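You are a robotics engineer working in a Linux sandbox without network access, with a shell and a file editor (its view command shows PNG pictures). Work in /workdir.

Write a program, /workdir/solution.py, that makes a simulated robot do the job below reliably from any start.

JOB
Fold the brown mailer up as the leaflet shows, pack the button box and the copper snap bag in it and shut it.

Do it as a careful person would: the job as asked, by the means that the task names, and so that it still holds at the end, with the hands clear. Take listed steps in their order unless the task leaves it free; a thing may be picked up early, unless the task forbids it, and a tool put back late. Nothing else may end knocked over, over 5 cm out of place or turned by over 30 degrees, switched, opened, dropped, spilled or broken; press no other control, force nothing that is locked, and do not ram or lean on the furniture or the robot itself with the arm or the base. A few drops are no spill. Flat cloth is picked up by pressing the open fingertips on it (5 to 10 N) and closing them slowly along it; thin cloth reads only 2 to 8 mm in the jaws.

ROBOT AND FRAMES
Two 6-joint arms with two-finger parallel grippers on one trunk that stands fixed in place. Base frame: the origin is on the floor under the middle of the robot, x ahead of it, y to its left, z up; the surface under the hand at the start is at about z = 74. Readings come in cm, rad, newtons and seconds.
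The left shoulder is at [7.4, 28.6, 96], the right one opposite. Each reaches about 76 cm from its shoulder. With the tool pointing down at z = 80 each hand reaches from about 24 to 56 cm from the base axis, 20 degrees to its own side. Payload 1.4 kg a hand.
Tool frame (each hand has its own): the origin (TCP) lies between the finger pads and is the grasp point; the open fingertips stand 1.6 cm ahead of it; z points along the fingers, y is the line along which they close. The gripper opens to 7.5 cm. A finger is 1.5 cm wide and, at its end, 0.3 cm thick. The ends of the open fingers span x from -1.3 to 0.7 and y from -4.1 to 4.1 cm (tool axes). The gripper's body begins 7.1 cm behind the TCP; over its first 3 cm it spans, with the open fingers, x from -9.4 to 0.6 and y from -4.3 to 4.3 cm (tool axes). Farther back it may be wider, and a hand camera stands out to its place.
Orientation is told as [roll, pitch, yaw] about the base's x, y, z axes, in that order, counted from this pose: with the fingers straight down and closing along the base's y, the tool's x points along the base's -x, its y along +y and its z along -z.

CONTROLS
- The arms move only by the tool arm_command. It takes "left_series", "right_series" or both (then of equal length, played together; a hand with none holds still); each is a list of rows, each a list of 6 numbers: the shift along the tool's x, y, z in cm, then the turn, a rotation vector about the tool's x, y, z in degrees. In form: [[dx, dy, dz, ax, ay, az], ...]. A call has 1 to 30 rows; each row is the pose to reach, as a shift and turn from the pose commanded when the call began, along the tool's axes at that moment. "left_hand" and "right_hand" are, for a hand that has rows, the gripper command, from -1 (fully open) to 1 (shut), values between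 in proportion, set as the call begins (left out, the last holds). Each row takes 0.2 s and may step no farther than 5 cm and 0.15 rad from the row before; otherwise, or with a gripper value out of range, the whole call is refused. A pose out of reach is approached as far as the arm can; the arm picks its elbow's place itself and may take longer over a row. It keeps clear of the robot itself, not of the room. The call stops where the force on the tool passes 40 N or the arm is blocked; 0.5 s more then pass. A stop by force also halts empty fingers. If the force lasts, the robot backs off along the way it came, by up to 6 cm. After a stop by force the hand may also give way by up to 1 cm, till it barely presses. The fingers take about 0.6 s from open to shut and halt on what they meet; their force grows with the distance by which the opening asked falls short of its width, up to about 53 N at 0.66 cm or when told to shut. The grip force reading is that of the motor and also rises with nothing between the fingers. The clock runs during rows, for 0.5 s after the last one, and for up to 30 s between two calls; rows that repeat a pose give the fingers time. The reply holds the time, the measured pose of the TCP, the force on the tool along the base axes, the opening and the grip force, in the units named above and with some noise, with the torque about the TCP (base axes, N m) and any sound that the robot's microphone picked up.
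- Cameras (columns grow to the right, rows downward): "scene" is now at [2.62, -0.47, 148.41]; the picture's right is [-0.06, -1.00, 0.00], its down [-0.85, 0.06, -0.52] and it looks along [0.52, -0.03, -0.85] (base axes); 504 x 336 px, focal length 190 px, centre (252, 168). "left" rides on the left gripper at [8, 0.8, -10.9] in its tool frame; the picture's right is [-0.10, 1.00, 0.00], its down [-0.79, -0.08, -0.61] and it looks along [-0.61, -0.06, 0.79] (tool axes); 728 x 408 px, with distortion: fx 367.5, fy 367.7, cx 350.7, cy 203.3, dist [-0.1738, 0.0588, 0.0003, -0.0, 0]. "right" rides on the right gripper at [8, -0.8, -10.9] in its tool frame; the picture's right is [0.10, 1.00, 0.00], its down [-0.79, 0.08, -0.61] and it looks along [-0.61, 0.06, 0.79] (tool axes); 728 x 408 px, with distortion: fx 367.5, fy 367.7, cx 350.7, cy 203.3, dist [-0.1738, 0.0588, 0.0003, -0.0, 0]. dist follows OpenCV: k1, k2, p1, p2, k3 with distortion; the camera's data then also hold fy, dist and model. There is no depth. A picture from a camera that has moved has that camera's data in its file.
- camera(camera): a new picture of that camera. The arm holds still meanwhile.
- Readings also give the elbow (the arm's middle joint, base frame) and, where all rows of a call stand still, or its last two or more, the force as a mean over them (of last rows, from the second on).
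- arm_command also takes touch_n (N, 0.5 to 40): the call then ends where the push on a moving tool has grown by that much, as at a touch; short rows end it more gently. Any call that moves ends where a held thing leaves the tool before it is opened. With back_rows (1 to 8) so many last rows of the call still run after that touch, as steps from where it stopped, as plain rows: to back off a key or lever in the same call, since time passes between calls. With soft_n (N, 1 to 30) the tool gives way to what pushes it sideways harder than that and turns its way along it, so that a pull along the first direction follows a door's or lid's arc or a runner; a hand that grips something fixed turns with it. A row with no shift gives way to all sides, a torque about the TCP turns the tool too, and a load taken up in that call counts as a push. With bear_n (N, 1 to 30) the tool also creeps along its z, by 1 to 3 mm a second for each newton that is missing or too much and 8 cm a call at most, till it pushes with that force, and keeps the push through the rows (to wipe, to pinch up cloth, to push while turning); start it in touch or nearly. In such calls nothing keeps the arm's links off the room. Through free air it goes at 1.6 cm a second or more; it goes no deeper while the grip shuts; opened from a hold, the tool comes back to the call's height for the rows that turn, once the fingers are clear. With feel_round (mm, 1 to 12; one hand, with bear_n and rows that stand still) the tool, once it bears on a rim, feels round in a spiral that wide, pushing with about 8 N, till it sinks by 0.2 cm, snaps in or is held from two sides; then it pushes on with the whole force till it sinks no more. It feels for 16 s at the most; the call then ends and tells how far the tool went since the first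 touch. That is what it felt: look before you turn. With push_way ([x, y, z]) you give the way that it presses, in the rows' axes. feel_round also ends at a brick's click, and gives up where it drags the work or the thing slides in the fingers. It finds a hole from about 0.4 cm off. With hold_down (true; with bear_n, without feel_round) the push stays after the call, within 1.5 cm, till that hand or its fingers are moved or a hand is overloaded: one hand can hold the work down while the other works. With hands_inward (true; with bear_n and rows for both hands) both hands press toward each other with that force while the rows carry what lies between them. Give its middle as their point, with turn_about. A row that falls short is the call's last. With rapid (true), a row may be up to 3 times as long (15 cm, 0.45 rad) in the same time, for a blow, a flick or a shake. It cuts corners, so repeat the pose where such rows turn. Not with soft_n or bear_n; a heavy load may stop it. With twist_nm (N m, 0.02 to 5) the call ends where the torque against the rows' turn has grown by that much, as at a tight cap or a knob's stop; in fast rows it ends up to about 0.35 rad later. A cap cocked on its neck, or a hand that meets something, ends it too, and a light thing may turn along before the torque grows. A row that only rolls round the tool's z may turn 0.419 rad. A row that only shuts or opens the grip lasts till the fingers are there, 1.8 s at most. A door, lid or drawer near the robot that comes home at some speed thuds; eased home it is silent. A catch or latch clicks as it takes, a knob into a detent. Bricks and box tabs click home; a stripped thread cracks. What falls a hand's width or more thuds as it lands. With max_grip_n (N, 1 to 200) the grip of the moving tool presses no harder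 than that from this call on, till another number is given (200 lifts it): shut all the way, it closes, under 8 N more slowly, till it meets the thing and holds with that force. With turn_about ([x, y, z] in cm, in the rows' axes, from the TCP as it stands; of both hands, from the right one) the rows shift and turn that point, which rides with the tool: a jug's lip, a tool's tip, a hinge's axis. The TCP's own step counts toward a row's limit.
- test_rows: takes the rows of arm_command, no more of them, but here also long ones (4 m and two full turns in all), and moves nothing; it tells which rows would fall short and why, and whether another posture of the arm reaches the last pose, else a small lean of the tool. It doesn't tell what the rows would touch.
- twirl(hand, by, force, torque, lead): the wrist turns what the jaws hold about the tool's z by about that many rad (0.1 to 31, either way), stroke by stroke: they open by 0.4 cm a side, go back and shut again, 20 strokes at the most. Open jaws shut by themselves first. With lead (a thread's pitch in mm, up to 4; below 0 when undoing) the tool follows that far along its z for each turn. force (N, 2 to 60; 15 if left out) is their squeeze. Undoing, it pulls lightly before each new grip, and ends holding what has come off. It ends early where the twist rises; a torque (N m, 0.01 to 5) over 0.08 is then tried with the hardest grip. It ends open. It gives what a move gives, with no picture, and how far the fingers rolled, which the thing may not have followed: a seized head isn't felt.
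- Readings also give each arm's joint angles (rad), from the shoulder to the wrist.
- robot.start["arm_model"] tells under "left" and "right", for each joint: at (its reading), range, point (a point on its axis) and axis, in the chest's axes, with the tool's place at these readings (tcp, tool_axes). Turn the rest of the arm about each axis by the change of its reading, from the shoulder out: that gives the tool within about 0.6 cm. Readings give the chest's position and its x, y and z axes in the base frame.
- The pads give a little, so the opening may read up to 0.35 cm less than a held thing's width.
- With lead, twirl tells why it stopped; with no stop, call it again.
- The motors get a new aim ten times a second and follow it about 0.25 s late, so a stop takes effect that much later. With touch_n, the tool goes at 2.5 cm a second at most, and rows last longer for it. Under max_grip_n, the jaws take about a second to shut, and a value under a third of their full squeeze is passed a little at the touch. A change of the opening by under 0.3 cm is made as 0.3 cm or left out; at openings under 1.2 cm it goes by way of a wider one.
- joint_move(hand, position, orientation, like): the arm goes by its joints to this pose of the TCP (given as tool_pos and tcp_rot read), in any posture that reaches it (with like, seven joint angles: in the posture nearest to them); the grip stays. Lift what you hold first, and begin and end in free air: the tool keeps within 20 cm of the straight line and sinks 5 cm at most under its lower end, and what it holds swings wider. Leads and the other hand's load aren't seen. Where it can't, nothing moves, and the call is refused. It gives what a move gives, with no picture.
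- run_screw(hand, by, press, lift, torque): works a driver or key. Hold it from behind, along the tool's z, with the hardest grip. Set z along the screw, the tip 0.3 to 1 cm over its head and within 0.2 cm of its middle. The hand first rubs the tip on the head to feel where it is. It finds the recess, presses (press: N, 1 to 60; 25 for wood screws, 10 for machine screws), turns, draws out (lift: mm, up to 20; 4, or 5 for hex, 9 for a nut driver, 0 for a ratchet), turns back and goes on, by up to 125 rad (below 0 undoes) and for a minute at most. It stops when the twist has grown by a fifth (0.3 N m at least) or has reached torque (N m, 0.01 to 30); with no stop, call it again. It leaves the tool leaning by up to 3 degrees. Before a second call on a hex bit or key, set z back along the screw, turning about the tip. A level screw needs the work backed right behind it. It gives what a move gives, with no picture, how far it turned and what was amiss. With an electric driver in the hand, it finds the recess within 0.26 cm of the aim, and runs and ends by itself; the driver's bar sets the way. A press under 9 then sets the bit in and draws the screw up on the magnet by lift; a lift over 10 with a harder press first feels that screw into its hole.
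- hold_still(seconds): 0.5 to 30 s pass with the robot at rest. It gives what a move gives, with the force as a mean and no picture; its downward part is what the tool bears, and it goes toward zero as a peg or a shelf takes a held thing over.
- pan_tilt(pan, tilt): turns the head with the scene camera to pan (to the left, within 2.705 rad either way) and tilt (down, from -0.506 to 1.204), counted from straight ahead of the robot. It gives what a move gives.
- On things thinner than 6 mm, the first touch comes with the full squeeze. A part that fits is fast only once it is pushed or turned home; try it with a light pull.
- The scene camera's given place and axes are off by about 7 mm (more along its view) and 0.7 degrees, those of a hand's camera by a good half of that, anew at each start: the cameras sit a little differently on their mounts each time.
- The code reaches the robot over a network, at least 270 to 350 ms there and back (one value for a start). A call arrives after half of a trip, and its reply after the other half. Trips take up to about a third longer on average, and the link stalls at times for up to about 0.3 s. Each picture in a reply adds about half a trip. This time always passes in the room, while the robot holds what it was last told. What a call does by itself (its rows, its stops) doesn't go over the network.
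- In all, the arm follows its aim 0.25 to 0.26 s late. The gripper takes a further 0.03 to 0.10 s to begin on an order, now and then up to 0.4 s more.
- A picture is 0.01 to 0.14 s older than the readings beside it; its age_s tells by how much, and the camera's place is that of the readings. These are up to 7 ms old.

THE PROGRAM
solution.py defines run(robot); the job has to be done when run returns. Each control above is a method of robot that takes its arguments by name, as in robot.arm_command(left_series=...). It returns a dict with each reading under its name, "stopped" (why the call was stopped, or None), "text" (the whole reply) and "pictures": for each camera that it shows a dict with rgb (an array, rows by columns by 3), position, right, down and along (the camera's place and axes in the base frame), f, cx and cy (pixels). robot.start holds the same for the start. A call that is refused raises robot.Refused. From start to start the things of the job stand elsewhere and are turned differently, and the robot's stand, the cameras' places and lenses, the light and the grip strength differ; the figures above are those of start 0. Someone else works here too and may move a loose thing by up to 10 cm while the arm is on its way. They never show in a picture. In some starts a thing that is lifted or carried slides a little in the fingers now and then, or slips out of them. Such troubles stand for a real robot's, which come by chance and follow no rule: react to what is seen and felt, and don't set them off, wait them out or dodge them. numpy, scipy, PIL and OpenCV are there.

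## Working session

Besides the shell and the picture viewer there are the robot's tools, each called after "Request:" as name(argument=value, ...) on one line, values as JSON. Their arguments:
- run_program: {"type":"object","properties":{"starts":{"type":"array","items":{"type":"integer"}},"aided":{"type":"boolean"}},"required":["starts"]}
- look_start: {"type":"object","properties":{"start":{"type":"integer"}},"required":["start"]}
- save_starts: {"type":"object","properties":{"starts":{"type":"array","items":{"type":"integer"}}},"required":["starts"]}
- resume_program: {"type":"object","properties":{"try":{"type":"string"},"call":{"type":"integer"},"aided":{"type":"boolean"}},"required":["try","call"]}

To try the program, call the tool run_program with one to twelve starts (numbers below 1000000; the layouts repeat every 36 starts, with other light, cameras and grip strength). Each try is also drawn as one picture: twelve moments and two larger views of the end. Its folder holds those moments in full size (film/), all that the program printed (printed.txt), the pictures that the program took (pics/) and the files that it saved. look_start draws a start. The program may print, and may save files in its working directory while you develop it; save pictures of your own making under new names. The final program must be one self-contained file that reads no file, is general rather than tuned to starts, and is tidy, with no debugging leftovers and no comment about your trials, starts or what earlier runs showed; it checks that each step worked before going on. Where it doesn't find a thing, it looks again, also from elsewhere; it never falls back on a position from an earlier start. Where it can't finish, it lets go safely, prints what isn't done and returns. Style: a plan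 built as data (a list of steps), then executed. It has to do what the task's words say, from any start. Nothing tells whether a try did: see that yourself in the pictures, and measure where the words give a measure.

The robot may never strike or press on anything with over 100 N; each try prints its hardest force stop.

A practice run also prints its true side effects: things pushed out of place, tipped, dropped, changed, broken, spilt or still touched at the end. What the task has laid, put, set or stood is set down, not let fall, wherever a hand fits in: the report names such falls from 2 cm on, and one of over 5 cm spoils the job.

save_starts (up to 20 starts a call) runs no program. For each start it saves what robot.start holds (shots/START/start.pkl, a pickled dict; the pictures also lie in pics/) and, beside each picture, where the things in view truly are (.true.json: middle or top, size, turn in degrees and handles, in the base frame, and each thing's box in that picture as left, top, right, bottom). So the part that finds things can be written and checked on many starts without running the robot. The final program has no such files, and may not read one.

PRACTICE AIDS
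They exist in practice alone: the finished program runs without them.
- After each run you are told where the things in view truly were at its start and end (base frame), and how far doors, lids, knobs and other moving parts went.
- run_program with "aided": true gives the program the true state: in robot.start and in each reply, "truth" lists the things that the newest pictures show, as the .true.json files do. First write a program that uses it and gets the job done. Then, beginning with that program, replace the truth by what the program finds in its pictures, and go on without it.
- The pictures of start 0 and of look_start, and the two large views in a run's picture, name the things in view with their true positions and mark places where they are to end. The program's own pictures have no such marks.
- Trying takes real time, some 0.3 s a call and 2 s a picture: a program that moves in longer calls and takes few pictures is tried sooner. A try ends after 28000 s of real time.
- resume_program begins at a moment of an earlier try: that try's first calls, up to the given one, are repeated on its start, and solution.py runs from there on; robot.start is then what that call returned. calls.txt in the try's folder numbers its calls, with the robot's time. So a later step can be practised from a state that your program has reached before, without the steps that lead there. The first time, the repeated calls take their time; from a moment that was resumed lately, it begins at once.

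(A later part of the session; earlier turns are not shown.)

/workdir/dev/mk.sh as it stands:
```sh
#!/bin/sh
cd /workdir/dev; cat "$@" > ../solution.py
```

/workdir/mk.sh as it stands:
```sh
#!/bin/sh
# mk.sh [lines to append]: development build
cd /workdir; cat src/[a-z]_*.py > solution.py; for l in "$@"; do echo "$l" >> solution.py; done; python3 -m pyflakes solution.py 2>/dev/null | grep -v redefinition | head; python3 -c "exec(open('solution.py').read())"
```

```bash
cd /workdir && cat src/k_lid.py src/l_plan.py src/z_dev.py; cat dev/dry.py; cat dev/off.py; cat dev/v8.py
```

```text
# --------------------------------------------------------------------------------- shutting the lid

def pushing(hand, lean, pitch):
    """The tool's z and x for a hand that leans to its own side and points ahead, camera to the robot."""
    z = from_side(hand, lean)[0]
    return z * cosd(pitch) + Y * sind(pitch), z * sind(pitch) - Y * cosd(pitch)


def upwards(k):
    """Direction that leans from the vertical towards the front wall by k."""
    return np.array([0, -sind(k), cosd(k)])


def on_lid(hand, push=0.):
    return tip_aim([6.3 * SIDE[hand], 5.25, 10], *from_side(hand, 70), 0, -push * UP)


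def push_wing(job, hand):
    s = SIDE[hand]

    def at(k, moment=0., radius=4.1, w=11.8):
        along, normal = np.array([s * cosd(k), -sind(k), 0]), np.array([-s * sind(k), -cosd(k), 0])
        point = [s * WING_CREASE, 5.25, w] + radius * along - (0.3 + 0.6 * abs(cosd(k))) * normal
        return tip_aim(point, *pushing(hand, 72, np.interp(k, [0, 150], [8, 42])), 0, moment / radius * normal)

    job.to(hand, at(-20, 0, 8, 15), 0)
    job.do(hand, [at(-20, 0, 7), at(-20)], shift=2)
    job.do(hand, [at(k, 7) for k in np.linspace(0, 158, 12)])
    job.hands.wait(5)
    job.do(hand, [at(k) for k in np.linspace(143, 80, 6)] + [at(40, 0, 8)], shift=2.5)


def push_tuck(job, hand):
    def at(k, moment=0., radius=4.3, u=3., higher=0.):
        point = LID_HINGE + [SIDE[hand] * u, 0, LID_DEPTH + higher] + radius * upwards(k)
        return tip_aim(point - (0.45 + 0.3 * abs(cosd(k))) * upwards(k + 90),
                       *pushing(hand, 62, np.interp(k, [0, 130], [8, 44])), 0, moment / radius * upwards(k + 90))

    job.to(hand, at(-10, u=12, higher=6), 0)
    job.do(hand, [at(-10, higher=4), at(-10)], shift=2)
    job.do(hand, [at(k, 13.5) for k in np.linspace(10, 103, 8)])
    job.hands.wait(5)
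    job.do(hand, [at(80, 6), at(60), at(45), at(45, u=12, higher=3)], shift=2.5)


def fold_right_wing_and_tuck(job):
    """The left hand holds the lid while the right one folds."""
    grip_panel(job, 'left', on_lid('left'), on_lid('left', 5), 3, 10)
    if job.folds['right wing'] < WING_IN:
        push_wing(job, 'right')
    if job.folds['tuck'] < TUCK_BENT:
        push_tuck(job, 'right')
    release_panel(job, 'left', on_lid('left'))


def fold_left_wing(job):
    """The right hand holds the tuck flap while the left one folds."""
    crease = LID_HINGE + LID_DEPTH * UP
    aim = about(LID_HINGE, X, job.folds['lid']) @ about(crease, X, job.folds['tuck']) @ tip_aim(
        crease + [4.3, 0, 2.9], *from_side('right', 60))
    upright = about(LID_HINGE, X, -job.folds['lid']) @ aim
    push = Aim(upright.T, np.r_[-3 * UP, cross(crease + 4.3 * X - upright.T[:3, 3], -3 * UP)])
    grip_panel(job, 'right', aim, push, 3.5, 9)
    push_wing(job, 'left')
    release_panel(job, 'right', upright)


def shut_lid(job):
    """Ride the lid down with the fingers astride its end, the front one keeping the tuck flap bent."""
    hand, hinge = 'right', LID_HINGE + 2 * X

    def finger(point, lean, offset, force):
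        z = -upwards(lean) * cosd(28) - X * sind(28)
        return tip_aim(point, z, X, offset * np.sign(frame(z, X)[1, 1]), force)

    def on_tuck(lid, tuck, lean, gap, force=(0, 0, 0), radius=3.7):
        point = hinge + LID_DEPTH * upwards(lid) + radius * upwards(lid + tuck) + 0.2 * upwards(lid + tuck - 90)
        return finger(point, lean, -gap / 2, force)

    def on_top(lid, lean, force=0., off=0.2):
        point = hinge + (LID_DEPTH - 2.8) * upwards(lid) + off * upwards(lid - 90)
        return finger(point, lean, 1.95, force * upwards(lid + 90))

    def riding(lid):
        weight = 15.5 / (LID_DEPTH * sind(lid) + 3.6 * sind(lid + 112))
        return on_tuck(lid, 112, np.interp(lid, [8, 30, 70], [-3, 2, 34]), 3.9, (0, 0.3, -weight), 3.6)

    start = on_tuck(job.folds['lid'], max(job.folds['tuck'], 60), 10, 4.6)
    job.to(hand, pose([0, 0.5, 4]) @ Aim(start.T), 4.6)
    job.do(hand, [start], shift=2)
    job.do(hand, [on_tuck(6, tuck, np.interp(tuck, [60, 110], [10, 0]), 4.6,
                          np.interp(tuck, [60, 100], [0.55, 3.65]) * upwards(tuck + 96)) for tuck in range(70, 111, 10)])
    bending = 3.9 * upwards(210)
    job.do(hand, [on_tuck(8, 112, -3, 3.9, bending + (1.31 - bending @ upwards(98)) * upwards(98), 3.6)] * 2, 3.9)
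    job.do(hand, [riding(lid) for lid in (15, 22, 30, 38, 46, 55, 62, 66, 70)])
    job.do(hand, [on_top(72, 15, 2), on_top(74, 5, 2), on_top(80, 5, 3), on_top(85, 5, 3), on_top(90, 5, 8)])
    job.hands.wait(8)
    job.do(hand, [on_top(90, 5, 0, 6)], shift=2)


def press_lid(job):
    at = lambda w, force=0.: tip_on(np.array([0, -3, 6.4 + w]), *from_side('right', 20), -force * UP)
    job.to('right', at(5), 0)
    job.do('right', [at(0.5), at(0, 10)])
    job.hands.wait(4)
    job.do('right', [at(0), at(5)])
    job.pressed = True


# ----------------------------------------------------------------------------------------- the plan

LIFTED, UPRIGHT, EAR_IN, SIDE_BENT, WING_IN, TUCK_BENT = 13, 80, 70, 30, 78, 45
TRIES = 4

Step = namedtuple('Step', 'what act done changes')


def make_plan(job):
    """Stages of steps.  In a stage the first step not done is taken, until the last one is done."""
    def past(least, *names):
        return lambda: all(job.folds[name] > least for name in names)

    def either(*tests):
        return lambda: any(test() for test in tests)

    def step(what, act, done, changes=None, *arguments):
        return Step(what, lambda: act(job, *arguments), done, changes)

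    def for_item(what, act, done, item):
        return step(what.format(item.name), act, lambda: done(job, item), None, item)

    facing = step('turn the box to face the robot', turn_box, lambda: lies_at(job, FACING, 3, 8), {}, FACING)
    plan = [[*(for_item('move the {} out of the way', move_aside, lies_clear, item) for item in job.items),
             step('lay the blank sideways', lay_sideways, lambda: lies_at(job, sideways(job), 3.5, 12), {})],
            [step('lay the blank sideways', lay_sideways, lambda: lies_at(job, sideways(job), 4.5, 15), {}),
             step('lift the tuck flap', lift_flap, either(past(LIFTED, 'tuck'), past(25, 'back')), {'tuck': (0, 45)}, 'tuck'),
             step('lift the front wall', lift_flap, past(LIFTED, 'front'), {'front': (0, 45)}, 'front'),
             step('fold the front and back walls up', raise_front_and_back, past(UPRIGHT, 'front', 'back'),
                  {'front': (0, 110), 'back': (0, 110), 'lid': (-5, 30), 'tuck': (0, 60)})]]
    for hand in HANDS:
        ears = f'{hand} front ear', f'{hand} back ear'
        plan.append([facing, step(f'fold the {hand} ears in', fold_ears, past(EAR_IN, *ears), dict.fromkeys(ears, (0, 120)), hand)])
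    for hand in HANDS[::-1]:
        wall = f'{hand} outer', f'{hand} top', f'{hand} inner'
        plan.append([facing, step(f'fold the {hand} wall up', crease_side, past(SIDE_BENT, wall[0]), dict.fromkeys(wall, (0, 100)), hand),
                     step(f'roll the {hand} wall in', roll_side, past(80, *wall), dict.fromkeys(wall, (0, 100)), hand)])
    for item in job.items:
        plan.append([facing, for_item('lay the {} ready', move_aside, lies_ready, item),
                     for_item('pack the {}', pack, lambda job, item: item.packed, item)._replace(changes={})])
    lid = {'lid': (-5, 95), 'tuck': (0, 100)}
    plan.append([facing,
                 step('fold the right wing and the tuck flap', fold_right_wing_and_tuck,
                      lambda: past(WING_IN, 'right wing')() and past(TUCK_BENT, 'tuck')(), {**lid, 'right wing': (0, 120)}),
                 step('fold the left wing', fold_left_wing, past(WING_IN, 'left wing'), {**lid, 'left wing': (0, 120)}),
                 step('shut the lid', shut_lid, past(75, 'lid'), lid)])
    plan.append([step('press the lid home', press_lid, lambda: job.pressed and job.folds['lid'] > 85, lid)])
    return plan


def take_step(job, step):
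    print(step.what)
    try:
        step.act()
    except Trouble as trouble:
        print(f'  {trouble}')
        job.let_go()
    if step.changes is not None:
        job.look(step.changes)


def run_stage(job, stage):
    tries = dict.fromkeys((step.what for step in stage), 0)
    while not stage[-1].done():
        step = next(step for step in stage if not step.done())
        tries[step.what] += 1
        if tries[step.what] > TRIES:
            raise Trouble(f'could not {step.what}')
        take_step(job, step)


def run(robot):
    job = Job(robot)
    plan = make_plan(job)
    try:
        job.survey()
        while plan:
            run_stage(job, plan[0])
            plan.pop(0)
    except Trouble as trouble:
        print(f'Stopped: {trouble}.  Not done: {"; ".join(stage[-1].what for stage in plan)}.')
        job.let_go()
    else:
        print('The mailer is folded, packed and shut.')


# ================================================================================== development hook
import pickle, time, os, traceback
USE_TRUTH = 'always'
D = dict(truth={}, G=np.eye(4), n=0, calls=0, old={}, stage=0, job=None, tag='survey')
TN = {'front': 'front wall', 'back': 'back wall', 'lid': 'lid', 'tuck': 'tuck flap'}
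for _h in HANDS:
    for _k, _v in {'outer': 'outer wall', 'top': 'wall top', 'inner': 'inner wall', 'back ear': 'back ear', 'front ear': 'front ear', 'wing': 'lid wing'}.items():
        TN[f'{_h} {_k}'] = f'{_h} {_v}'
SHORT = {k: ''.join(w[0].upper() if w in HANDS else w[:2] for w in k.split()) for k in TN}
f1 = lambda v: ','.join(f'{x:.1f}' for x in np.ravel(v))
def log(*a):
    with open('log.txt', 'a') as f: print(*a, file=f)
def true_state():
    T = D['truth']
    if 'brown mailer' not in T: return None, None
    t = T['brown mailer']
    return D['G'] @ on_table(*t['centre'][:2], t['yaw']), {k: T['brown mailer ' + v]['now'] for k, v in TN.items() if 'brown mailer ' + v in T}
def true_item(item):
    t = D['truth'].get(item.name)
    return t and D['G'] @ pose(t['centre'], rot(UP, t.get('yaw', 909) + 90 * ('bag' in item.name)))
_call = Hands.call
def call(self, control, **a):
    r = _call(self, control, **a); D['calls'] += 1; D['last'] = r
    for t in r.get('truth') or []: D['truth'][t['name']] = t
    M, F = true_state()
    if control != 'camera':
        s = ''
        if M is not None:
            now = {SHORT[k]: round(v) for k, v in F.items()}; now['M'] = f1([*M[:2, 3], round(yaw_of(M))])
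            for it in D['job'].items:
                T = true_item(it)
                if T is not None: now[it.name.split()[-1]] = f1([*T[:3, 3], round(yaw_of(T))])
            s = ' '.join(f'{k}={v}' for k, v in now.items() if v != D['old'].get(k, 0)); D['old'] = now
        tips = ' '.join(f"{h[0]}{len(a[h + '_series'])} {f1(apply(inverse(D['job'].M) @ self.true(h), [0, 0, 1.6]))} g{self.gap(h):.1f} F{np.linalg.norm(self.reply[h + '_wrist_force']):.0f}" for h in HANDS if h + '_series' in a)
        log(D['calls'], f"{self.reply['t']:.0f}", tips or control, '|', s, (r.get('stopped') or '')[:60], *re.findall(r'short by [\d.]+ cm|click|thud', r['text']))
    return r
Hands.call = call
_take = Eyes.take
def take(self, camera):
    view = _take(self, camera); H = self.hands; D['n'] += 1
    pickle.dump(dict(pic=D['last']['pictures'][camera], cam=camera, tag=D['tag'], way=dict(H.way), read={h: H.read(h) for h in HANDS}, gap={h: H.gap(h) for h in HANDS},
                     truth=dict(D['truth']), G=D['G'], state=self.state.copy(), spread=self.spread.copy(), hues=dict(self.hues), mounts=self.mounts, changes=D.get('changes'),
                     items={i.name: i.T for i in D['job'].items}), open(f"p{D['n']:03d}_{camera}.pkl", 'wb'))
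    return view
Eyes.take = take
_track = getattr(Eyes, 'track', None)
def track(self, views, changes):
    M, F = true_state()
    if USE_TRUTH != 'always': _track(self, views, changes)
    if M is None: return
    est = dict(zip(NAMES[1:], self.state[FOLDS])); off = inverse(M) @ on_table(*self.state[STAND])
    wrong = {SHORT[k]: round(est[k] - v) for k, v in F.items() if abs(est[k] - v) > 4}
    D['seen'] = f"off {f1([*off[:2, 3], yaw_of(off)])} {wrong or ''}"
    if USE_TRUTH == 'always':
        D['seen'] = f"moved {f1(-np.array([*off[:2, 3], yaw_of(off)]))}"
        self.state[STAND] = *M[:2, 3], yaw_of(M); self.state[FOLDS] = [F.get(k, est[k]) for k in NAMES[1:]]
Eyes.track = track
_look = Job.look
def look(self, changes):
    D['changes'] = changes; _look(self, changes); D['changes'] = None
Job.look = look
_seek = Item.seek
def seek(self, view, *a):
    T, score = _seek(self, view, *a); true = true_item(self)
    if T is not None: log('   seek', self.name, view.camera, f'{score:.2f}', f1(T[:2, 3]), round(yaw_of(T)), '' if true is None else f'off {f1((T - true)[:2, 3])} {wrap(yaw_of(T) - yaw_of(true)):.0f}')
    return T, score
Item.seek = seek
key = lambda r: f"/workdir/dev/states/{r['t']:.2f}_{f1(r['left_tool_pos'])}_{f1(r['right_tool_pos'])}.pkl"
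def save(job):
    job.hands.wait(0.5); H, E = job.hands, job.eyes; plain = lambda o: {k: v for k, v in vars(o).items() if k not in ('robot', 'reply', 'goal', 'hands', 'sheet', 'looks')}
    try: pickle.dump(dict(H=plain(H), goal={h: vars(a) for h, a in H.goal.items()}, E=plain(E), room=plain(job.room), items=[plain(i) for i in job.items], pressed=job.pressed,
                     D={k: D[k] for k in ('truth', 'G', 'calls', 'stage', 'n')}), open(key(H.reply), 'wb'))
    except OSError as e: log(e)
_init = Job.__init__
def init(self, robot):
    D['job'] = self
    if robot.start['t'] > 0: robot.start['pictures'] = {h: dict(position=[0, 0, 0], along=[0, 0, 1], right=[1, 0, 0]) for h in HANDS}
    _init(self, robot)
Job.__init__ = init
_survey = Job.survey
def survey(job):
    start = job.hands.robot.start
    if start['t'] > 0:
        S = pickle.load(open(key(start), 'rb')); vars(job.hands).update(S['H']); vars(job.eyes).update(S['E']); D.update(S['D']); D['skip'] = D['stage']; D['stage'] = 0
        job.hands.goal = {h: Aim(**a) for h, a in S['goal'].items()}; job.pressed = S['pressed']
        job.room = Room.__new__(Room); vars(job.room).update(S['room']); job.room.sheet = Sheet([50, 0], np.array([35, 75]), 1)
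        for i, s in zip(job.items, S['items']): vars(i).update(s)
        return
    _survey(job); M, F = true_state()
    if M is not None: D['G'] = job.M @ inverse(M)
    save(job); print(f"[{D['calls']}] edge {job.room.edge:.0f} far {job.room.far:.0f} M {f1(job.eyes.state[STAND])} G {f1([*(job.M - M)[:2, 3], yaw_of(D['G'])]) if M is not None else ''}")
Job.survey = survey
_run_stage = run_stage
def run_stage(job, stage):
    if D['stage'] >= STOP_STAGE: raise SystemExit
    if D['stage'] >= D.get('skip', 0): _run_stage(job, stage)
    D['stage'] += 1
_take_step = take_step
def take_step(job, step):
    log('#', step.what); D['tag'] = step.what; D['seen'] = ''; t0 = time.process_time()
    import io
    out = io.StringIO()
    try:
        with contextlib.redirect_stdout(out): _take_step(job, step)
    finally:
        F = true_state()[1] or job.folds; trouble = ' '.join(out.getvalue().split('\n')[1:]).strip()
        line = f"{step.what.replace('the ', '')[:22]}: {' '.join(f'{F.get(k, -99):.0f}' for k in step.changes or {})} {D['seen']} {trouble}"
    save(job); line = f"[{D['calls']}] {line}"; log('>', line, f'cpu {time.process_time() - t0:.1f}'); D.setdefault('lines', []).append(line)
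    with open('steps.txt', 'a') as f: print(line, file=f)
_run = run
def run(robot):
    try: _run(robot)
    except SystemExit: pass
    except Exception: print(traceback.format_exc()[-500:])
    print('last:', *D.get('lines', [''])[-1:], f"t={D['job'].hands.reply['t']:.0f}")
STOP_STAGE = 99
__name__='x'; exec(open('/workdir/dev/v5.py').read())
class Mock:
    class Refused(Exception): pass
    def __init__(s): s.T={h:PARKED[h].T for h in HANDS}; s.g={h:7.5 for h in HANDS}; s.t=0; s.worst=99; s.hold=None; s.start=s.rep()
    def rep(s):
        r=dict(t=s.t,text='',stopped=None)
        for h in HANDS: r[h+'_tool_pos']=s.T[h][:3,3]; r[h+'_tcp_rot']=Rotation.from_matrix(s.T[h][:3,:3]@TOOL_DOWN).as_euler('xyz'); r[h+'_finger_gap']=s.g[h]
        return r
    def hold_still(s,seconds): s.t+=seconds; return s.rep()
    def arm_command(s,**k):
        for h in HANDS:
            if h+'_series' in k:
                rows=k[h+'_series']; n=len(rows); assert n<=30; P=[np.eye(4)]+[twist(np.array(r)) for r in rows]
                for a,b in zip(P,P[1:]): d=untwist(inverse(a)@b); assert np.linalg.norm(d[:3])<5 and np.linalg.norm(d[3:])<8.59; s.worst=min(s.worst,reach_margin(h,s.T[h]@b))
                s.T[h]=s.T[h]@P[-1]
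                if h+'_hand' in k: s.g[h]=max(3.75*(1-k[h+'_hand']),4.8*(k.get('max_grip_n')==18))
        s.t+=.2*n+.8; return s.rep()
for s in map(int,sys.argv[1:]):
    J=mkjob(s); J.room.far=min(J.room.far,J.room.edge+43); R=Mock(); J.hands=Hands(R); J.eyes.take=lambda c:None
    def setf(**k):
        for n,v in k.items():
            for i,m in enumerate(NAMES[1:]):
                if m.replace(' ','_').endswith(n): J.eyes.state[45+i]=v
    def go(f,*a,**k):
        R.worst=99; t=R.t; c=time.time(); f(J,*a); J.fly(LOOKOUT); print(f.__name__,[getattr(x,'name',x) for x in a if not isinstance(x,np.ndarray)],'margin %.0f t %.0f cpu %.1f'%(R.worst,R.t-t,time.time()-c),J.eyes.state[STAND]); setf(**k)
    for it in J.items:
        it.seek=lambda *a,it=it:(it.T,.9)
        if not lies_clear(J,it): go(move_aside,it); print(it.T[:2,3],lies_clear(J,it))
    go(lay_sideways); go(lift_flap,'tuck',tuck=20); go(lift_flap,'front',front=20); go(raise_front_and_back,front=86,back=86); go(turn_box,FACING)
    go(fold_ears,'left'); go(fold_ears,'right',ear=85); go(crease_side,'right',right_outer=54,right_top=30,right_inner=30); go(roll_side,'right',right_outer=90,right_top=90,right_inner=90)
    go(crease_side,'left',left_outer=54,left_top=30,left_inner=30); go(roll_side,'left',outer=90,top=90,inner=90)
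    for it in J.items: go(pack,it)
    go(fold_right_wing_and_tuck,tuck=55,right_wing=90); go(fold_left_wing,wing=90); go(shut_lid,lid=88,tuck=90); go(press_lid); print(R.t)
import pickle,glob,time,sys,os
exec(''.join(open(f).read() for f in sorted(glob.glob('/workdir/src/[a-y]_*.py'))))
np.set_printoptions(precision=2,suppress=True,linewidth=200)
def overlay(view,rgb,frames,reach=None,k=1):
    im=cv2.resize(rgb,None,fx=k,fy=k,interpolation=cv2.INTER_CUBIC); fr=cv2.resize(view.free,None,fx=k,fy=k)<.5; im[fr]=im[fr]//2+np.array([0,0,60],np.uint8)
    own,P,uv,n,on=view.edges(frames); pt=lambda q:tuple((((q+.5)*k-.5)*16).round().astype(int))
    for q,o in zip(uv,on): cv2.circle(im,pt(q),14,(255,0,255) if o else (0,0,255),-1,cv2.LINE_AA,4)
    if reach:
        for q in view.match(frames,reach)[2]: cv2.circle(im,pt(q),10,(0,255,0),-1,cv2.LINE_AA,4)
    return im if view.camera=='scene' else im[::-1,::-1]
def sheet(ims,cols,out='v/a.png',k=1):
    h=max(i.shape[0] for i in ims); w=max(i.shape[1] for i in ims); W=np.zeros((h*((len(ims)+cols-1)//cols),w*cols,3),np.uint8)
    for i,im in enumerate(ims): W[i//cols*h:i//cols*h+im.shape[0],i%cols*w:i%cols*w+im.shape[1]]=im
    cv2.imwrite('/workdir/'+out,cv2.resize(W,None,fx=k,fy=k,interpolation=cv2.INTER_AREA)[...,::-1])
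class Replay(Hands):
    def __init__(s,start):
        class R: pass
        r=R(); r.start=start; s.d=None; super().__init__(r)
    def load(s,f):
        s.d=pickle.load(open(f,'rb')); s.way=s.d['way']; s.command=dict(s.d['read']); return s.d
    def read(s,h): return s.d['read'][h] if s.d else super().read(h)
    def gap(s,h): return s.d['gap'][h]
    def call(s,c,**k): return dict(pictures={s.d['cam']:s.d['pic']})
exec(open('/workdir/dev/off.py').read())
def load(f):
    d=pickle.load(open(f,'rb')); H=Replay.__new__(Replay); H.d=d; H.way=d['way']; H.command=dict(d['read']); H.errors={h:d['state'][ERRORS[h]] for h in HANDS}
    E=Eyes.__new__(Eyes); E.hands,E.state,E.spread,E.hues,E.mounts=H,d['state'].copy(),d['spread'].copy(),dict(d['hues']),d['mounts']
    return d,E,E.take(d['cam'])
def ortho(d,v,S): return np.stack(v.lay(S,*np.moveaxis(d['pic']['rgb'].astype(np.float32),2,0)),-1).astype(np.uint8)
```

```bash
cd /workdir && ./mk.sh
```

```text
(no output)
```

Request:
run_program(starts=[7,0,19,31], aided=true)

```text
start 7: the program ran to its end; ended at 720 s after 349 calls; force stops 0; side effects: none; picture: runs/077_start7/film.png
truly, at the start (base frame, cm): brown mailer middle [39.3, 2.5, 74.1], turned -97.0 degrees; button box middle [40.6, -31.0, 74.9], turned -57.0 degrees; brown mailer inside top [39.7, 2.4, 74.3], turned -97.0 degrees; copper snap bag middle [45.5, 36.6, 74.9], turned 73.0 degrees; brown mailer right front ear middle [30.0, -7.2, 74.1], turned to -0.0 degrees (shut 90.0, open 0.0); brown mailer front wall middle [31.2, 3.5, 74.1], turned to 0.0 degrees (shut 90.0, open 0.0); brown mailer right outer wall middle [37.9, -9.3, 74.1], turned to -0.0 degrees (shut 90.0, open 0.0); brown mailer left front ear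 middle [32.7, 14.2, 74.1], turned to -0.0 degrees (shut 90.0, open 0.0); brown mailer right wall top middle [37.4, -12.7, 74.1], turned to -0.0 degrees (shut 90.0, open 0.0); brown mailer right inner wall middle [37.0, -16.0, 74.1], turned to -0.0 degrees (shut 90.0, open 0.0); brown mailer left outer wall middle [40.8, 14.3, 74.1], turned to -0.0 degrees (shut 90.0, open 0.0); brown mailer left wall top middle [41.3, 17.7, 74.1], turned to -0.0 degrees (shut 90.0, open 0.0); brown mailer left inner wall middle [41.7, 20.9, 74.1], turned to -0.0 degrees (shut 90.0, open 0.0); brown mailer right back ear middle [46.0, -9.2, 74.1], turned to 0.0 degrees (shut 90.0, open 0.0); brown mailer left back ear middle [48.7, 12.1, 74.1], turned to 0.0 degrees (shut 90.0, open 0.0); brown mailer back wall middle [47.5, 1.5, 74.1], turned to -0.0 degrees (shut 90.0, open 0.0)
truly, at the end (base frame, cm): brown mailer middle [42.8, -1.3, 74.1], turned -88.0 degrees; button box middle [43.3, -3.6, 75.2], turned -2.0 degrees; brown mailer inside top [43.2, -1.3, 74.3], turned -88.0 degrees; copper snap bag middle [45.9, 38.0, 75.1]; brown mailer left lid wing middle [47.8, 8.8, 85.2], turned to 1.2 degrees (shut 90.0, open 0.0); brown mailer right lid wing middle [48.4, -11.1, 85.2], turned to 1.3 degrees (shut 90.0, open 0.0); brown mailer right wall top middle [43.0, -9.8, 80.3], turned to 90.0 degrees (shut 90.0, open 0.0); brown mailer left wall top middle [42.5, 7.2, 80.3], turned to 89.9 degrees (shut 90.0, open 0.0); brown mailer tuck flap middle [47.8, -1.1, 92.8], turned to 15.1 degrees (shut 90.0, open 0.0); brown mailer left outer wall middle [42.5, 7.6, 77.2], turned to 89.5 degrees (shut 90.0, open 0.0); brown mailer right outer wall middle [43.0, -10.1, 77.2], turned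 to 89.5 degrees (shut 90.0, open 0.0); brown mailer left inner wall middle [42.5, 6.8, 77.3], turned to 89.4 degrees (shut 90.0, open 0.0); brown mailer right inner wall middle [43.0, -9.4, 77.3], turned to 89.3 degrees (shut 90.0, open 0.0); brown mailer lid middle [48.2, -1.1, 85.2], turned to -1.5 degrees (shut 90.0, open 0.0); brown mailer front wall middle [37.6, -1.4, 77.2], turned to 90.3 degrees (shut 90.0, open 0.0); brown mailer back wall middle [47.9, -1.1, 77.2], turned to 89.2 degrees (shut 90.0, open 0.0)
truly, parts that move: brown mailer right front ear turns from 90 (shut) to 0 (open) degrees: -0 at the start, -28.9 to 145.5 on the way, 89.4 at the end; brown mailer front wall turns from 90 (shut) to 0 (open) degrees: 0 at the start, 0 to 148.9 on the way, 90.3 at the end; brown mailer right outer wall turns from 90 (shut) to 0 (open) degrees: -0 at the start, -0 to 90.4 on the way, 89.5 at the end; brown mailer left front ear turns from 90 (shut) to 0 (open) degrees: -0 at the start, -28.9 to 144.9 on the way, 89.4 at the end; brown mailer right wall top turns from 90 (shut) to 0 (open) degrees: -0 at the start, -0 to 91.2 on the way, 90 at the end; brown mailer right inner wall turns from 90 (shut) to 0 (open) degrees: -0 at the start, -0 to 119.1 on the way, 89.3 at the end; brown mailer left outer wall turns from 90 (shut) to 0 (open) degrees: -0 at the start, -0 to 90.4 on the way, 89.5 at the end; brown mailer left wall top turns from 90 (shut) to 0 (open) degrees: -0 at the start, -0 to 99.6 on the way, 89.9 at the end
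[20] edge 25 far 68 M 40.4,2.8,-97.1 G 1.1,0.3,-0.1
Stopped: could not pack the copper snap bag.  Not done: pack the copper snap bag; shut the lid; press the lid home.
last: [349] pack copper snap bag:  moved -0.0,-0.0,-0.0 the copper snap bag is not in the jaws t=720

start 0: the program ran to its end; ended at 152 s after 69 calls; force stops 0; side effects: none; picture: runs/077_start0/film.png
truly, at the start (base frame, cm): brown mailer middle [50.9, -8.9, 74.1], turned 96.0 degrees; button box middle [39.8, -39.4, 74.9], turned 35.0 degrees; brown mailer inside top [50.5, -9.0, 74.3], turned 96.0 degrees; copper snap bag middle [42.7, 19.9, 74.9], turned -64.0 degrees; brown mailer left lid wing middle [35.8, -20.6, 74.1], turned to 0.0 degrees (shut 90.0, open 0.0); brown mailer left back ear middle [44.0, -20.5, 74.1], turned to 0.0 degrees (shut 90.0, open 0.0); brown mailer right lid wing middle [33.6, -0.8, 74.1], turned to 0.0 degrees (shut 90.0, open 0.0); brown mailer lid middle [34.7, -10.7, 74.1], turned to -0.0 degrees (shut 90.0, open 0.0); brown mailer left inner wall middle [52.9, -27.4, 74.1], turned to -0.0 degrees (shut 90.0, open 0.0); brown mailer tuck flap middle [27.1, -11.5, 74.1], turned to -0.0 degrees (shut 90.0, open 0.0); brown mailer left wall top middle [52.5, -24.1, 74.1], turned to -0.0 degrees (shut 90.0, open 0.0); brown mailer left outer wall middle [52.2, -20.7, 74.1], turned to -0.0 degrees (shut 90.0, open 0.0); brown mailer back wall middle [42.7, -9.8, 74.1], turned to -0.0 degrees (shut 90.0, open 0.0); brown mailer right back ear middle [41.7, 0.9, 74.1], turned to 0.0 degrees (shut 90.0, open 0.0); brown mailer right wall top middle [49.2, 6.3, 74.1], turned to -0.0 degrees (shut 90.0, open 0.0); brown mailer right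 inner wall middle [48.8, 9.6, 74.1], turned to -0.0 degrees (shut 90.0, open 0.0)
truly, at the end (base frame, cm): brown mailer middle [50.9, -8.9, 74.1], turned 96.0 degrees; button box middle [39.8, -39.4, 74.9], turned 35.0 degrees; brown mailer inside top [50.5, -9.0, 74.3], turned 96.0 degrees; copper snap bag middle [43.7, 19.1, 75.0]; brown mailer right inner wall middle [48.8, 9.6, 74.1], turned to -0.0 degrees (shut 90.0, open 0.0); brown mailer left back ear middle [44.0, -20.5, 74.1], turned to 0.0 degrees (shut 90.0, open 0.0); brown mailer left lid wing middle [35.8, -20.6, 74.1], turned to 0.0 degrees (shut 90.0, open 0.0); brown mailer right wall top middle [49.2, 6.3, 74.1], turned to -0.0 degrees (shut 90.0, open 0.0); brown mailer right back ear middle [41.7, 0.9, 74.1], turned to 0.0 degrees (shut 90.0, open 0.0); brown mailer left wall top middle [52.5, -24.1, 74.1], turned to -0.0 degrees (shut 90.0, open 0.0); brown mailer left outer wall middle [52.2, -20.7, 74.1], turned to -0.0 degrees (shut 90.0, open 0.0); brown mailer right lid wing middle [33.6, -0.8, 74.1], turned to 0.0 degrees (shut 90.0, open 0.0); brown mailer left inner wall middle [52.9, -27.4, 74.1], turned to -0.0 degrees (shut 90.0, open 0.0); brown mailer right outer wall middle [49.6, 2.9, 74.1], turned to -0.0 degrees (shut 90.0, open 0.0); brown mailer back wall middle [42.7, -9.8, 74.1], turned to -0.0 degrees (shut 90.0, open 0.0); brown mailer lid middle [34.7, -10.7, 74.1], turned to -0.0 degrees (shut 90.0, open 0.0)
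truly, parts that move: brown mailer left lid wing turns from 90 (shut) to 0 (open) degrees: 0 at the start, 0 to 0 on the way, 0 at the end; brown mailer left back ear turns from 90 (shut) to 0 (open) degrees: 0 at the start, 0 to 0 on the way, 0 at the end; brown mailer right lid wing turns from 90 (shut) to 0 (open) degrees: 0 at the start, 0 to 0 on the way, 0 at the end; brown mailer lid turns from 90 (shut) to 0 (open) degrees: -0 at the start, -0 to -0 on the way, -0 at the end; brown mailer left inner wall turns from 90 (shut) to 0 (open) degrees: -0 at the start, -0 to -0 on the way, -0 at the end; brown mailer tuck flap turns from 90 (shut) to 0 (open) degrees: -0 at the start, -0 to -0 on the way, -0 at the end; brown mailer left wall top turns from 90 (shut) to 0 (open) degrees: -0 at the start, -0 to -0 on the way, -0 at the end; brown mailer left outer wall turns from 90 (shut) to 0 (open) degrees: -0 at the start, -0 to -0 on the way, -0 at the end
[20] edge 33 far 74 M 51.6,-9.3,96.2 G 0.7,-0.4,0.2
Stopped: could not move the copper snap bag out of the way.  Not done: lay the blank sideways; fold the front and back walls up; fold the left ears in; fold the right ears in; roll the right wall in; roll the left wall in; pack the button box; pack the copper snap bag; shut the lid; press the lid home.
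last: [66] move copper snap bag o:   the copper snap bag is not in the jaws t=152

start 19: the program ran to its end; ended at 835 s after 376 calls; force stops 0; side effects: none; picture: runs/077_start19/film.png
truly, at the start (base frame, cm): brown mailer middle [40.4, 11.5, 74.1], turned 138.0 degrees; button box middle [49.1, -15.8, 74.9], turned -52.0 degrees; brown mailer inside top [40.1, 11.2, 74.3], turned 138.0 degrees; copper snap bag middle [24.9, 51.3, 74.9], turned -169.0 degrees; knurled mast rod middle [26.5, -46.0, 81.0], turned -90.0 degrees; teal thread cone middle [36.5, -44.2, 79.6], turned 120.0 degrees; plain mast rod middle [26.5, -51.5, 81.0], turned -90.0 degrees; orange thread cone middle [36.5, -53.5, 79.6], turned -20.0 degrees; purple thread cone middle [46.0, -44.2, 79.6], turned 50.0 degrees; brown mailer right inner wall middle [26.6, 24.0, 74.1], turned to -0.0 degrees (shut 90.0, open 0.0); peg block middle [26.5, -51.0, 75.2], turned -90.0 degrees; brown mailer right wall top middle [29.1, 21.8, 74.1], turned to -0.0 degrees (shut 90.0, open 0.0); brown mailer right front ear middle [37.8, 24.7, 74.1], turned to -0.0 degrees (shut 90.0, open 0.0); brown mailer right outer wall middle [31.6, 19.5, 74.1], turned to -0.0 degrees (shut 90.0, open 0.0); black thumb nut middle [26.5, -56.5, 76.1], turned -90.0 degrees; yellow thread cone middle [46.0, -53.5, 79.6], turned -90.0 degrees
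truly, at the end (base frame, cm): brown mailer middle [43.5, -1.7, 74.1], turned -89.0 degrees; button box middle [43.5, -3.9, 75.2], turned -2.0 degrees; brown mailer inside top [43.9, -1.7, 74.3], turned -89.0 degrees; copper snap bag middle [25.8, 51.0, 74.9]; brown mailer right lid wing middle [49.0, -11.5, 85.2], turned to 0.5 degrees (shut 90.0, open 0.0); brown mailer tuck flap middle [48.3, -1.6, 92.8], turned to 18.6 degrees (shut 90.0, open 0.0); brown mailer right wall top middle [43.7, -10.2, 80.3], turned to 82.3 degrees (shut 90.0, open 0.0); brown mailer left lid wing middle [48.7, 8.3, 85.2], turned to 1.1 degrees (shut 90.0, open 0.0); brown mailer left wall top middle [43.4, 6.9, 80.3], turned to 89.5 degrees (shut 90.0, open 0.0); brown mailer right outer wall middle [43.7, -10.5, 77.2], turned to 89.6 degrees (shut 90.0, open 0.0); brown mailer right inner wall middle [43.7, -9.8, 77.4], turned to 96.9 degrees (shut 90.0, open 0.0); brown mailer lid middle [48.9, -1.6, 85.2], turned to -1.5 degrees (shut 90.0, open 0.0); brown mailer left outer wall middle [43.4, 7.2, 77.2], turned to 89.5 degrees (shut 90.0, open 0.0); brown mailer left inner wall middle [43.4, 6.5, 77.3], turned to 89.8 degrees (shut 90.0, open 0.0); brown mailer front wall middle [38.4, -1.7, 77.2], turned to 90.4 degrees (shut 90.0, open 0.0); teal thread cone middle [36.5, -44.2, 79.6], turned 120.0 degrees
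truly, parts that move: brown mailer right inner wall turns from 90 (shut) to 0 (open) degrees: -0 at the start, -0 to 119.2 on the way, 96.9 at the end; brown mailer right wall top turns from 90 (shut) to 0 (open) degrees: -0 at the start, -0 to 90.1 on the way, 82.3 at the end; brown mailer right front ear turns from 90 (shut) to 0 (open) degrees: -0 at the start, -27.9 to 144.9 on the way, 89.4 at the end; brown mailer right outer wall turns from 90 (shut) to 0 (open) degrees: -0 at the start, -0 to 90.4 on the way, 89.6 at the end; brown mailer tuck flap turns from 90 (shut) to 0 (open) degrees: -0 at the start, -0 to 49.4 on the way, 18.6 at the end; brown mailer left lid wing turns from 90 (shut) to 0 (open) degrees: 0 at the start, -0.1 to 2.8 on the way, 1.1 at the end; brown mailer lid turns from 90 (shut) to 0 (open) degrees: -0 at the start, -11.2 to 10.6 on the way, -1.5 at the end; brown mailer right back ear turns from 90 (shut) to 0 (open) degrees: 0 at the start, -23.9 to 144.3 on the way, 89.4 at the end
[20] edge 20 far 62 M 40.6,11.7,137.8 G 0.2,0.2,-0.2
Stopped: could not pack the copper snap bag.  Not done: pack the copper snap bag; shut the lid; press the lid home.
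last: [376] pack copper snap bag:  moved -0.0,-0.0,0.0 the copper snap bag is not in the jaws t=834

start 31: the program ran to its end; ended at 309 s after 160 calls; force stops 3, the hardest at 43 N; side effects: none; picture: runs/077_start31/film.png
truly, at the start (base frame, cm): brown mailer middle [46.1, 10.5, 74.1], turned 17.0 degrees; button box middle [44.4, -37.6, 74.9], turned -140.0 degrees; brown mailer inside top [46.0, 10.9, 74.3], turned 17.0 degrees; copper snap bag middle [41.7, 44.8, 74.9], turned 41.0 degrees; knurled mast rod middle [31.5, -51.0, 81.0], turned -90.0 degrees; plain mast rod middle [31.5, -56.5, 81.0], turned -90.0 degrees; teal thread cone middle [41.5, -49.2, 79.6], turned 120.0 degrees; peg block middle [31.5, -56.0, 75.2], turned -90.0 degrees; brown mailer left lid wing middle [31.8, 23.1, 74.1], turned to 0.0 degrees (shut 90.0, open 0.0); orange thread cone middle [41.5, -58.5, 79.6], turned -20.0 degrees; brown mailer left back ear middle [33.5, 15.0, 74.1], turned to 0.0 degrees (shut 90.0, open 0.0); black thumb nut middle [31.5, -61.5, 76.1], turned -90.0 degrees; brown mailer lid middle [41.3, 26.0, 74.1], turned to -0.0 degrees (shut 90.0, open 0.0); brown mailer tuck flap middle [39.1, 33.3, 74.1], turned to -0.0 degrees (shut 90.0, open 0.0); purple thread cone middle [51.0, -49.2, 79.6], turned 50.0 degrees; brown mailer back wall middle [43.7, 18.3, 74.1], turned to -0.0 degrees (shut 90.0, open 0.0)
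truly, at the end (base frame, cm): brown mailer middle [39.7, -3.1, 74.2], turned 3.0 degrees; button box middle [45.7, -38.0, 74.9], turned 166.0 degrees; brown mailer inside top [39.7, -2.7, 74.3], turned 3.0 degrees; copper snap bag middle [41.7, 44.8, 74.9], turned 41.0 degrees; brown mailer left front ear middle [29.5, -11.7, 74.5], turned to 0.0 degrees (shut 90.0, open 0.0); brown mailer tuck flap middle [38.3, 20.6, 75.2], turned to 23.1 degrees (shut 90.0, open 0.0); brown mailer front wall middle [40.2, -11.2, 74.5], turned to 6.3 degrees (shut 90.0, open 0.0); brown mailer left lid wing middle [28.9, 12.6, 74.2], turned to 0.1 degrees (shut 90.0, open 0.0); brown mailer lid middle [38.8, 13.1, 74.2], turned to 0.1 degrees (shut 90.0, open 0.0); brown mailer left outer wall middle [27.8, -3.8, 74.2], turned to 0.0 degrees (shut 90.0, open 0.0); brown mailer left wall top middle [24.5, -4.0, 74.2], turned to -0.0 degrees (shut 90.0, open 0.0); brown mailer left back ear middle [28.5, 4.3, 74.2], turned to 0.1 degrees (shut 90.0, open 0.0); brown mailer back wall middle [39.2, 5.1, 74.2], turned to -0.1 degrees (shut 90.0, open 0.0); brown mailer left inner wall middle [21.2, -4.2, 74.2], turned to 0.0 degrees (shut 90.0, open 0.0); brown mailer right lid wing middle [48.7, 13.7, 74.2], turned to 0.2 degrees (shut 90.0, open 0.0); brown mailer right front ear middle [50.9, -10.5, 74.4], turned to -0.5 degrees (shut 90.0, open 0.0)
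truly, parts that move: brown mailer left lid wing turns from 90 (shut) to 0 (open) degrees: 0 at the start, 0 to 0.2 on the way, 0.1 at the end; brown mailer left back ear turns from 90 (shut) to 0 (open) degrees: 0 at the start, 0 to 0.1 on the way, 0.1 at the end; brown mailer lid turns from 90 (shut) to 0 (open) degrees: -0 at the start, -0.1 to 0.2 on the way, 0.1 at the end; brown mailer tuck flap turns from 90 (shut) to 0 (open) degrees: -0 at the start, -0 to 51.2 on the way, 23.1 at the end; brown mailer back wall turns from 90 (shut) to 0 (open) degrees: -0 at the start, -0.7 to 0.1 on the way, -0.1 at the end; brown mailer right lid wing turns from 90 (shut) to 0 (open) degrees: 0 at the start, 0 to 0.2 on the way, 0.2 at the end; brown mailer left front ear turns from 90 (shut) to 0 (open) degrees: -0 at the start, -0 to -0 on the way, 0 at the end; brown mailer left inner wall turns from 90 (shut) to 0 (open) degrees: -0 at the start, -0 to -0 on the way, 0 at the end
[20] edge 25 far 71 M 45.7,10.9,17.4 G -0.4,0.4,0.4
Stopped: could not lift the front wall.  Not done: fold the front and back walls up; fold the left ears in; fold the right ears in; roll the right wall in; roll the left wall in; pack the button box; pack the copper snap bag; shut the lid; press the lid home.
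last: [160] lay blank sideways:  moved 1.6,3.2,3.4  t=309
```

```bash
cd /workdir; for s in 7 19 31 0; do echo == $s; cat runs/077_start$s/steps.txt; done
```

```text
== 7
[31] move button box out of:   
[42] lay blank sideways:  moved -0.4,-0.3,2.9 
[53] lift tuck flap: 16 moved -0.0,-0.0,0.0 
[64] lift front wall: 13 moved -0.0,-0.1,0.0 
[85] fold front and back wa: 89 87 -0 15 moved -0.1,0.5,0.0 
[97] turn box to face robot:  moved -0.2,-0.4,-0.4 
[109] turn box to face robot:  moved -0.1,0.0,-0.1 
[131] fold left ears in: 84 78 moved 0.1,0.2,-1.0 
[153] fold right ears in: 85 83 moved 0.1,0.2,0.0 
[172] fold right wall up: 49 48 2 moved 0.2,-0.3,0.0 
[194] roll right wall in: 90 90 89 moved -0.0,-0.0,0.0 
[213] fold left wall up: 48 52 2 moved -0.1,-0.1,0.0 
[235] roll left wall in: 90 90 89 moved -0.0,0.1,-1.0 
[249] pack button box:  moved -0.0,-0.0,-0.0 the button box is not in the jaws
[263] pack button box:  moved -0.0,-0.0,-0.0 the button box is out of reach
[274] lay button box ready:   
[293] pack button box:  moved 0.8,0.3,4.0 
[307] pack copper snap bag:  moved -0.0,-0.0,-0.0 the copper snap bag is not in the jaws
[321] pack copper snap bag:  moved -0.0,-0.0,-0.0 the copper snap bag is not in the jaws
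[335] pack copper snap bag:  moved -0.0,-0.0,-0.0 the copper snap bag is not in the jaws
[349] pack copper snap bag:  moved -0.0,-0.0,-0.0 the copper snap bag is not in the jaws
== 19
[31] move button box out of:   
[42] lay blank sideways:  moved 1.6,-0.6,-8.2 
[53] lift tuck flap: 13 moved -0.0,0.3,-0.0 
[64] lift tuck flap: 23 moved -0.0,-0.5,-0.0 
[75] lift front wall: 6 moved -0.1,-0.1,-0.0 
[86] lift front wall: 7 moved -0.0,0.2,-0.0 
[97] lift front wall: 24 moved -0.1,-0.0,-0.0 
[118] fold front and back wa: 89 87 -0 18 moved 0.1,0.0,1.0 
[130] turn box to face robot:  moved -0.4,-0.1,-0.2 
[142] turn box to face robot:  moved 0.1,-0.2,-0.2 
[164] fold left ears in: 84 81 moved -0.0,-0.0,-1.0 
[186] fold right ears in: 85 84 moved 0.1,0.2,0.0 
[205] fold right wall up: 49 48 2 moved 0.5,0.2,0.0 
[227] roll right wall in: 90 83 97 moved 0.1,0.1,0.0 
[246] fold left wall up: 49 51 2 moved 0.0,-0.2,0.0 
[268] roll left wall in: 52 57 37 moved -0.1,-0.0,-1.0 
[290] roll left wall in: 90 90 90 moved -0.1,-0.2,-1.0 
[310] pack button box:  moved 0.9,0.2,4.0 
[320] lay copper snap bag re:   the copper snap bag is not in the jaws
[334] pack copper snap bag:  moved -0.0,-0.0,0.0 the copper snap bag is not in the jaws
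[348] pack copper snap bag:  moved -0.0,-0.0,0.0 the copper snap bag is not in the jaws
[362] pack copper snap bag:  moved -0.0,-0.0,0.0 the copper snap bag is not in the jaws
[376] pack copper snap bag:  moved -0.0,-0.0,0.0 the copper snap bag is not in the jaws
== 31
[31] move button box out of:   
[34] move copper snap bag o:   
[46] lay blank sideways:  moved 8.2,4.3,17.4 
[57] lay blank sideways:  moved 0.4,2.8,2.4 
[68] lift tuck flap: 6 moved 0.0,0.2,-0.0 
[79] lift tuck flap: 7 moved -0.0,-0.0,-0.0 
[90] lift tuck flap: 23 moved 0.0,0.1,-0.0 
[101] lift front wall: 3 moved 0.1,-0.0,-0.0 
[112] lift front wall: 3 moved -0.0,-0.0,-0.0 stopped in row 2 (right hand): the force on the tool passed its limit at 40 N (the readings are from after the stop); the commanded pose is now the measured one
[123] lift front wall: 7 moved -0.0,-0.0,-0.0 
[136] lift front wall: 6 moved 1.5,1.9,3.0 stopped in row 2 (right hand): the force on the tool passed its limit at 43 N (the readings are from after the stop); the commanded pose is now the measured one
[149] lay blank sideways:  moved -0.0,-0.0,-0.0 stopped in row 4 (right hand): the force on the tool passed its limit at 41 N (the readings are from after the stop); the commanded pose is now the measured one
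[160] lay blank sideways:  moved 1.6,3.2,3.4 
== 0
[33] move copper snap bag o:   the copper snap bag is not in the jaws
[46] move copper snap bag o:   the copper snap bag is not in the jaws
[56] move copper snap bag o:   the copper snap bag is not in the jaws
[66] move copper snap bag o:   the copper snap bag is not in the jaws
```

```bash
cd /workdir && sed -n '/^# pack the button box/,$p' runs/077_start7/log.txt | cut -c1-190 | head -90
```

```text
# pack the button box
236 502 r15 38.4,-1.8,9.1 g7.5 F7 |  
   seek button box right 0.86 41.8,-37.8 -15 off 0.3,0.0 -2
238 506 r11 37.1,-2.0,7.7 g7.5 F6 |  
   seek button box right 0.85 41.8,-38.0 -15 off 0.3,-0.1 -2
240 509 r7 37.8,-0.2,0.4 g7.5 F12 | box=36.4,-32.0,74.9,-17.0 
241 516 r6 38.0,0.0,0.6 g0.0 F4 |  
242 517 r1 38.1,0.0,0.6 g0.0 F6 |  
243 518 r3 38.5,-0.1,0.6 g1.5 F7 |  
244 521 r7 37.2,-4.0,10.0 g1.5 F3 |  
245 524 l12 -18.4,-12.9,26.2 g0.0 F1 r12 19.0,-14.7,26.8 g0.0 F4 |  
249 527 hold_still |  
> [249] pack button box:  moved -0.0,-0.0,-0.0 the button box is not in the jaws cpu 1.2
# pack the button box
250 530 r15 38.2,-2.0,9.0 g7.5 F6 |  
   seek button box right 0.56 37.8,-33.3 75 off 1.5,-1.4 92
252 536 r20 35.9,-4.9,6.8 g7.5 F3 |  
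   seek button box right 0.83 36.3,-32.0 -17 off -0.0,-0.0 0
254 542 r20 34.5,-6.5,10.7 g7.5 F4 |  
   seek button box right 0.85 36.7,-32.0 -17 off 0.3,-0.0 0
256 544 r1 33.3,-6.1,10.5 g7.5 F1 |  
257 545 r3 33.3,-6.2,10.5 g7.5 F2 |  
258 548 r7 33.2,-7.3,21.0 g7.5 F3 |  
259 551 l12 -18.4,-13.0,26.2 g0.0 F1 r12 18.0,-11.6,26.7 g0.4 F5 |  
263 554 hold_still |  
> [263] pack button box:  moved -0.0,-0.0,-0.0 the button box is out of reach cpu 2.1
# lay the button box ready
264 558 r12 32.8,-7.3,9.3 g7.5 F1 |  
   seek button box right 0.84 36.7,-32.0 -17 off 0.3,-0.0 0
266 560 r5 31.7,-6.4,7.3 g7.5 F3 |  
   seek button box right 0.84 36.7,-32.2 -19 off 0.3,-0.2 -2
268 564 r7 32.0,-5.6,0.1 g7.5 F8 |  
269 568 r6 32.2,-6.1,0.4 g4.5 F6 | box=36.4,-32.1,74.9,-17.0 
270 570 r5 37.7,-2.5,1.2 g4.5 F3 | box=39.7,-37.9,75.6,-13.0 
271 571 r2 37.9,-2.5,0.4 g4.5 F9 | box=39.7,-37.9,74.9,-13.0 
272 572 r3 36.5,-2.4,0.6 g7.4 F5 | box=39.7,-37.8,74.9,-13.0 
273 574 r4 37.2,-4.6,7.4 g7.5 F3 |  
274 575 hold_still |  
> [274] lay button box ready:    cpu 2.1
# pack the button box
275 577 r6 37.2,-5.2,10.6 g7.5 F4 |  
   seek button box right 0.86 39.8,-37.8 -13 off 0.2,-0.1 0
277 581 r11 37.3,-4.0,7.6 g7.5 F4 |  
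   seek button box right 0.85 40.0,-37.8 -15 off 0.3,-0.1 -2
279 584 r7 37.6,-2.1,0.5 g7.5 F13 |  
280 588 r6 37.8,-2.4,0.6 g4.5 F8 | box=39.8,-37.7,74.9,-13.0 
281 589 r2 37.6,-2.7,2.9 g4.5 F5 | box=39.7,-37.5,77.2,-13.0 
282 595 r25 5.0,-1.0,8.7 g4.5 F5 | box=42.0,-4.5,83.1,-3.0 
283 598 r9 3.0,0.8,1.8 g4.5 F5 | li=-1 Rin=89 M=43.7,-0.4,-90.0 box=44.3,-3.5,76.6,-2.0 
284 599 r2 3.2,1.0,1.1 g4.5 F4 | li=-2 M=43.8,-0.8,-89.0 box=44.3,-3.4,75.6,-2.0 
285 600 r3 2.8,1.2,1.4 g5.6 F2 | M=43.8,-1.0,-88.0 box=44.4,-3.3,75.2,-2.0 
286 603 r10 4.7,-2.4,11.4 g5.6 F7 | M=43.9,-1.0,-88.0 
287 606 r14 18.4,-14.9,27.0 g5.6 F3 |  
   seek button box scene 0.71 44.6,-3.2 -6 off 0.2,0.1 -4
289 608 l1 -18.4,-13.0,26.2 g0.0 F1 r1 18.9,-11.4,26.4 g0.0 F1 |  
293 611 hold_still |  
> [293] pack button box:  moved 0.8,0.3,4.0  cpu 1.4
# pack the copper snap bag
294 614 l10 -38.6,1.6,9.0 g7.5 F6 |  
   seek copper snap bag left 0.66 46.5,37.2 165 off -0.1,0.2 2
296 618 l11 -39.1,2.3,7.5 g7.5 F4 |  
   seek copper snap bag left 0.67 46.0,37.2 163 off -0.6,0.2 0
298 620 l7 -38.1,4.1,0.1 g7.5 F4 |  
299 627 l6 -38.1,4.1,0.4 g0.4 F4 | bag=46.9,37.1,75.1,-81.0 
300 629 l1 -38.1,4.2,0.5 g0.3 F5 |  
301 630 l3 -38.1,4.2,0.5 g1.9 F3 | bag=47.0,37.2,75.1,-81.0 
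302 633 l7 -38.8,0.4,10.0 g1.9 F4 | bag=46.6,37.2,75.0,-81.0 
303 636 l10 -20.5,-14.3,26.6 g0.0 F2 r10 17.2,-12.9,26.5 g0.0 F2 | bag=46.6,37.3,75.0,-81.0 
307 638 hold_still |  
> [307] pack copper snap bag:  moved -0.0,-0.0,-0.0 the copper snap bag is not in the jaws cpu 0.9
# pack the copper snap bag
308 641 l11 -38.8,2.1,9.3 g7.5 F1 |  
   seek copper snap bag left 0.58 46.7,37.5 165 off 0.0,0.2 -114
310 645 l11 -39.4,2.4,7.6 g7.5 F5 |  
   seek copper snap bag left 0.58 46.5,37.7 165 off -0.1,0.3 -114
312 648 l7 -38.5,4.3,0.1 g7.5 F4 |  
313 655 l6 -38.4,4.1,0.4 g0.4 F2 | bag=46.7,37.5,75.1,-81.0 
314 656 l1 -38.4,4.2,0.4 g0.3 F3 |  
315 657 l3 -38.4,4.2,0.4 g1.9 F4 | bag=46.8,37.6,75.1,-81.0 
316 659 l7 -39.1,0.5,9.8 g1.9 F4 | bag=46.6,37.7,75.0,-81.0 
317 662 l10 -20.3,-14.4,26.9 g0.0 F3 r10 17.2,-12.9,26.6 g0.0 F1 |  
321 665 hold_still |  
> [321] pack copper snap bag:  moved -0.0,-0.0,-0.0 the copper snap bag is not in the jaws cpu 1.2
# pack the copper snap bag
322 668 l11 -39.0,2.2,9.1 g7.4 F2 |  
   seek copper snap bag left 0.57 46.8,38.0 163 off 0.2,0.3 -116
324 672 l11 -40.0,2.7,7.5 g7.4 F5 |  
   seek copper snap bag left 0.57 46.5,38.0 163 off -0.1,0.3 -116
326 675 l7 -39.0,4.4,0.1 g7.4 F4 |  
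327 682 l6 -38.9,4.3,0.4 g0.3 F2 | bag=46.8,38.1,75.1,-81.0 
```

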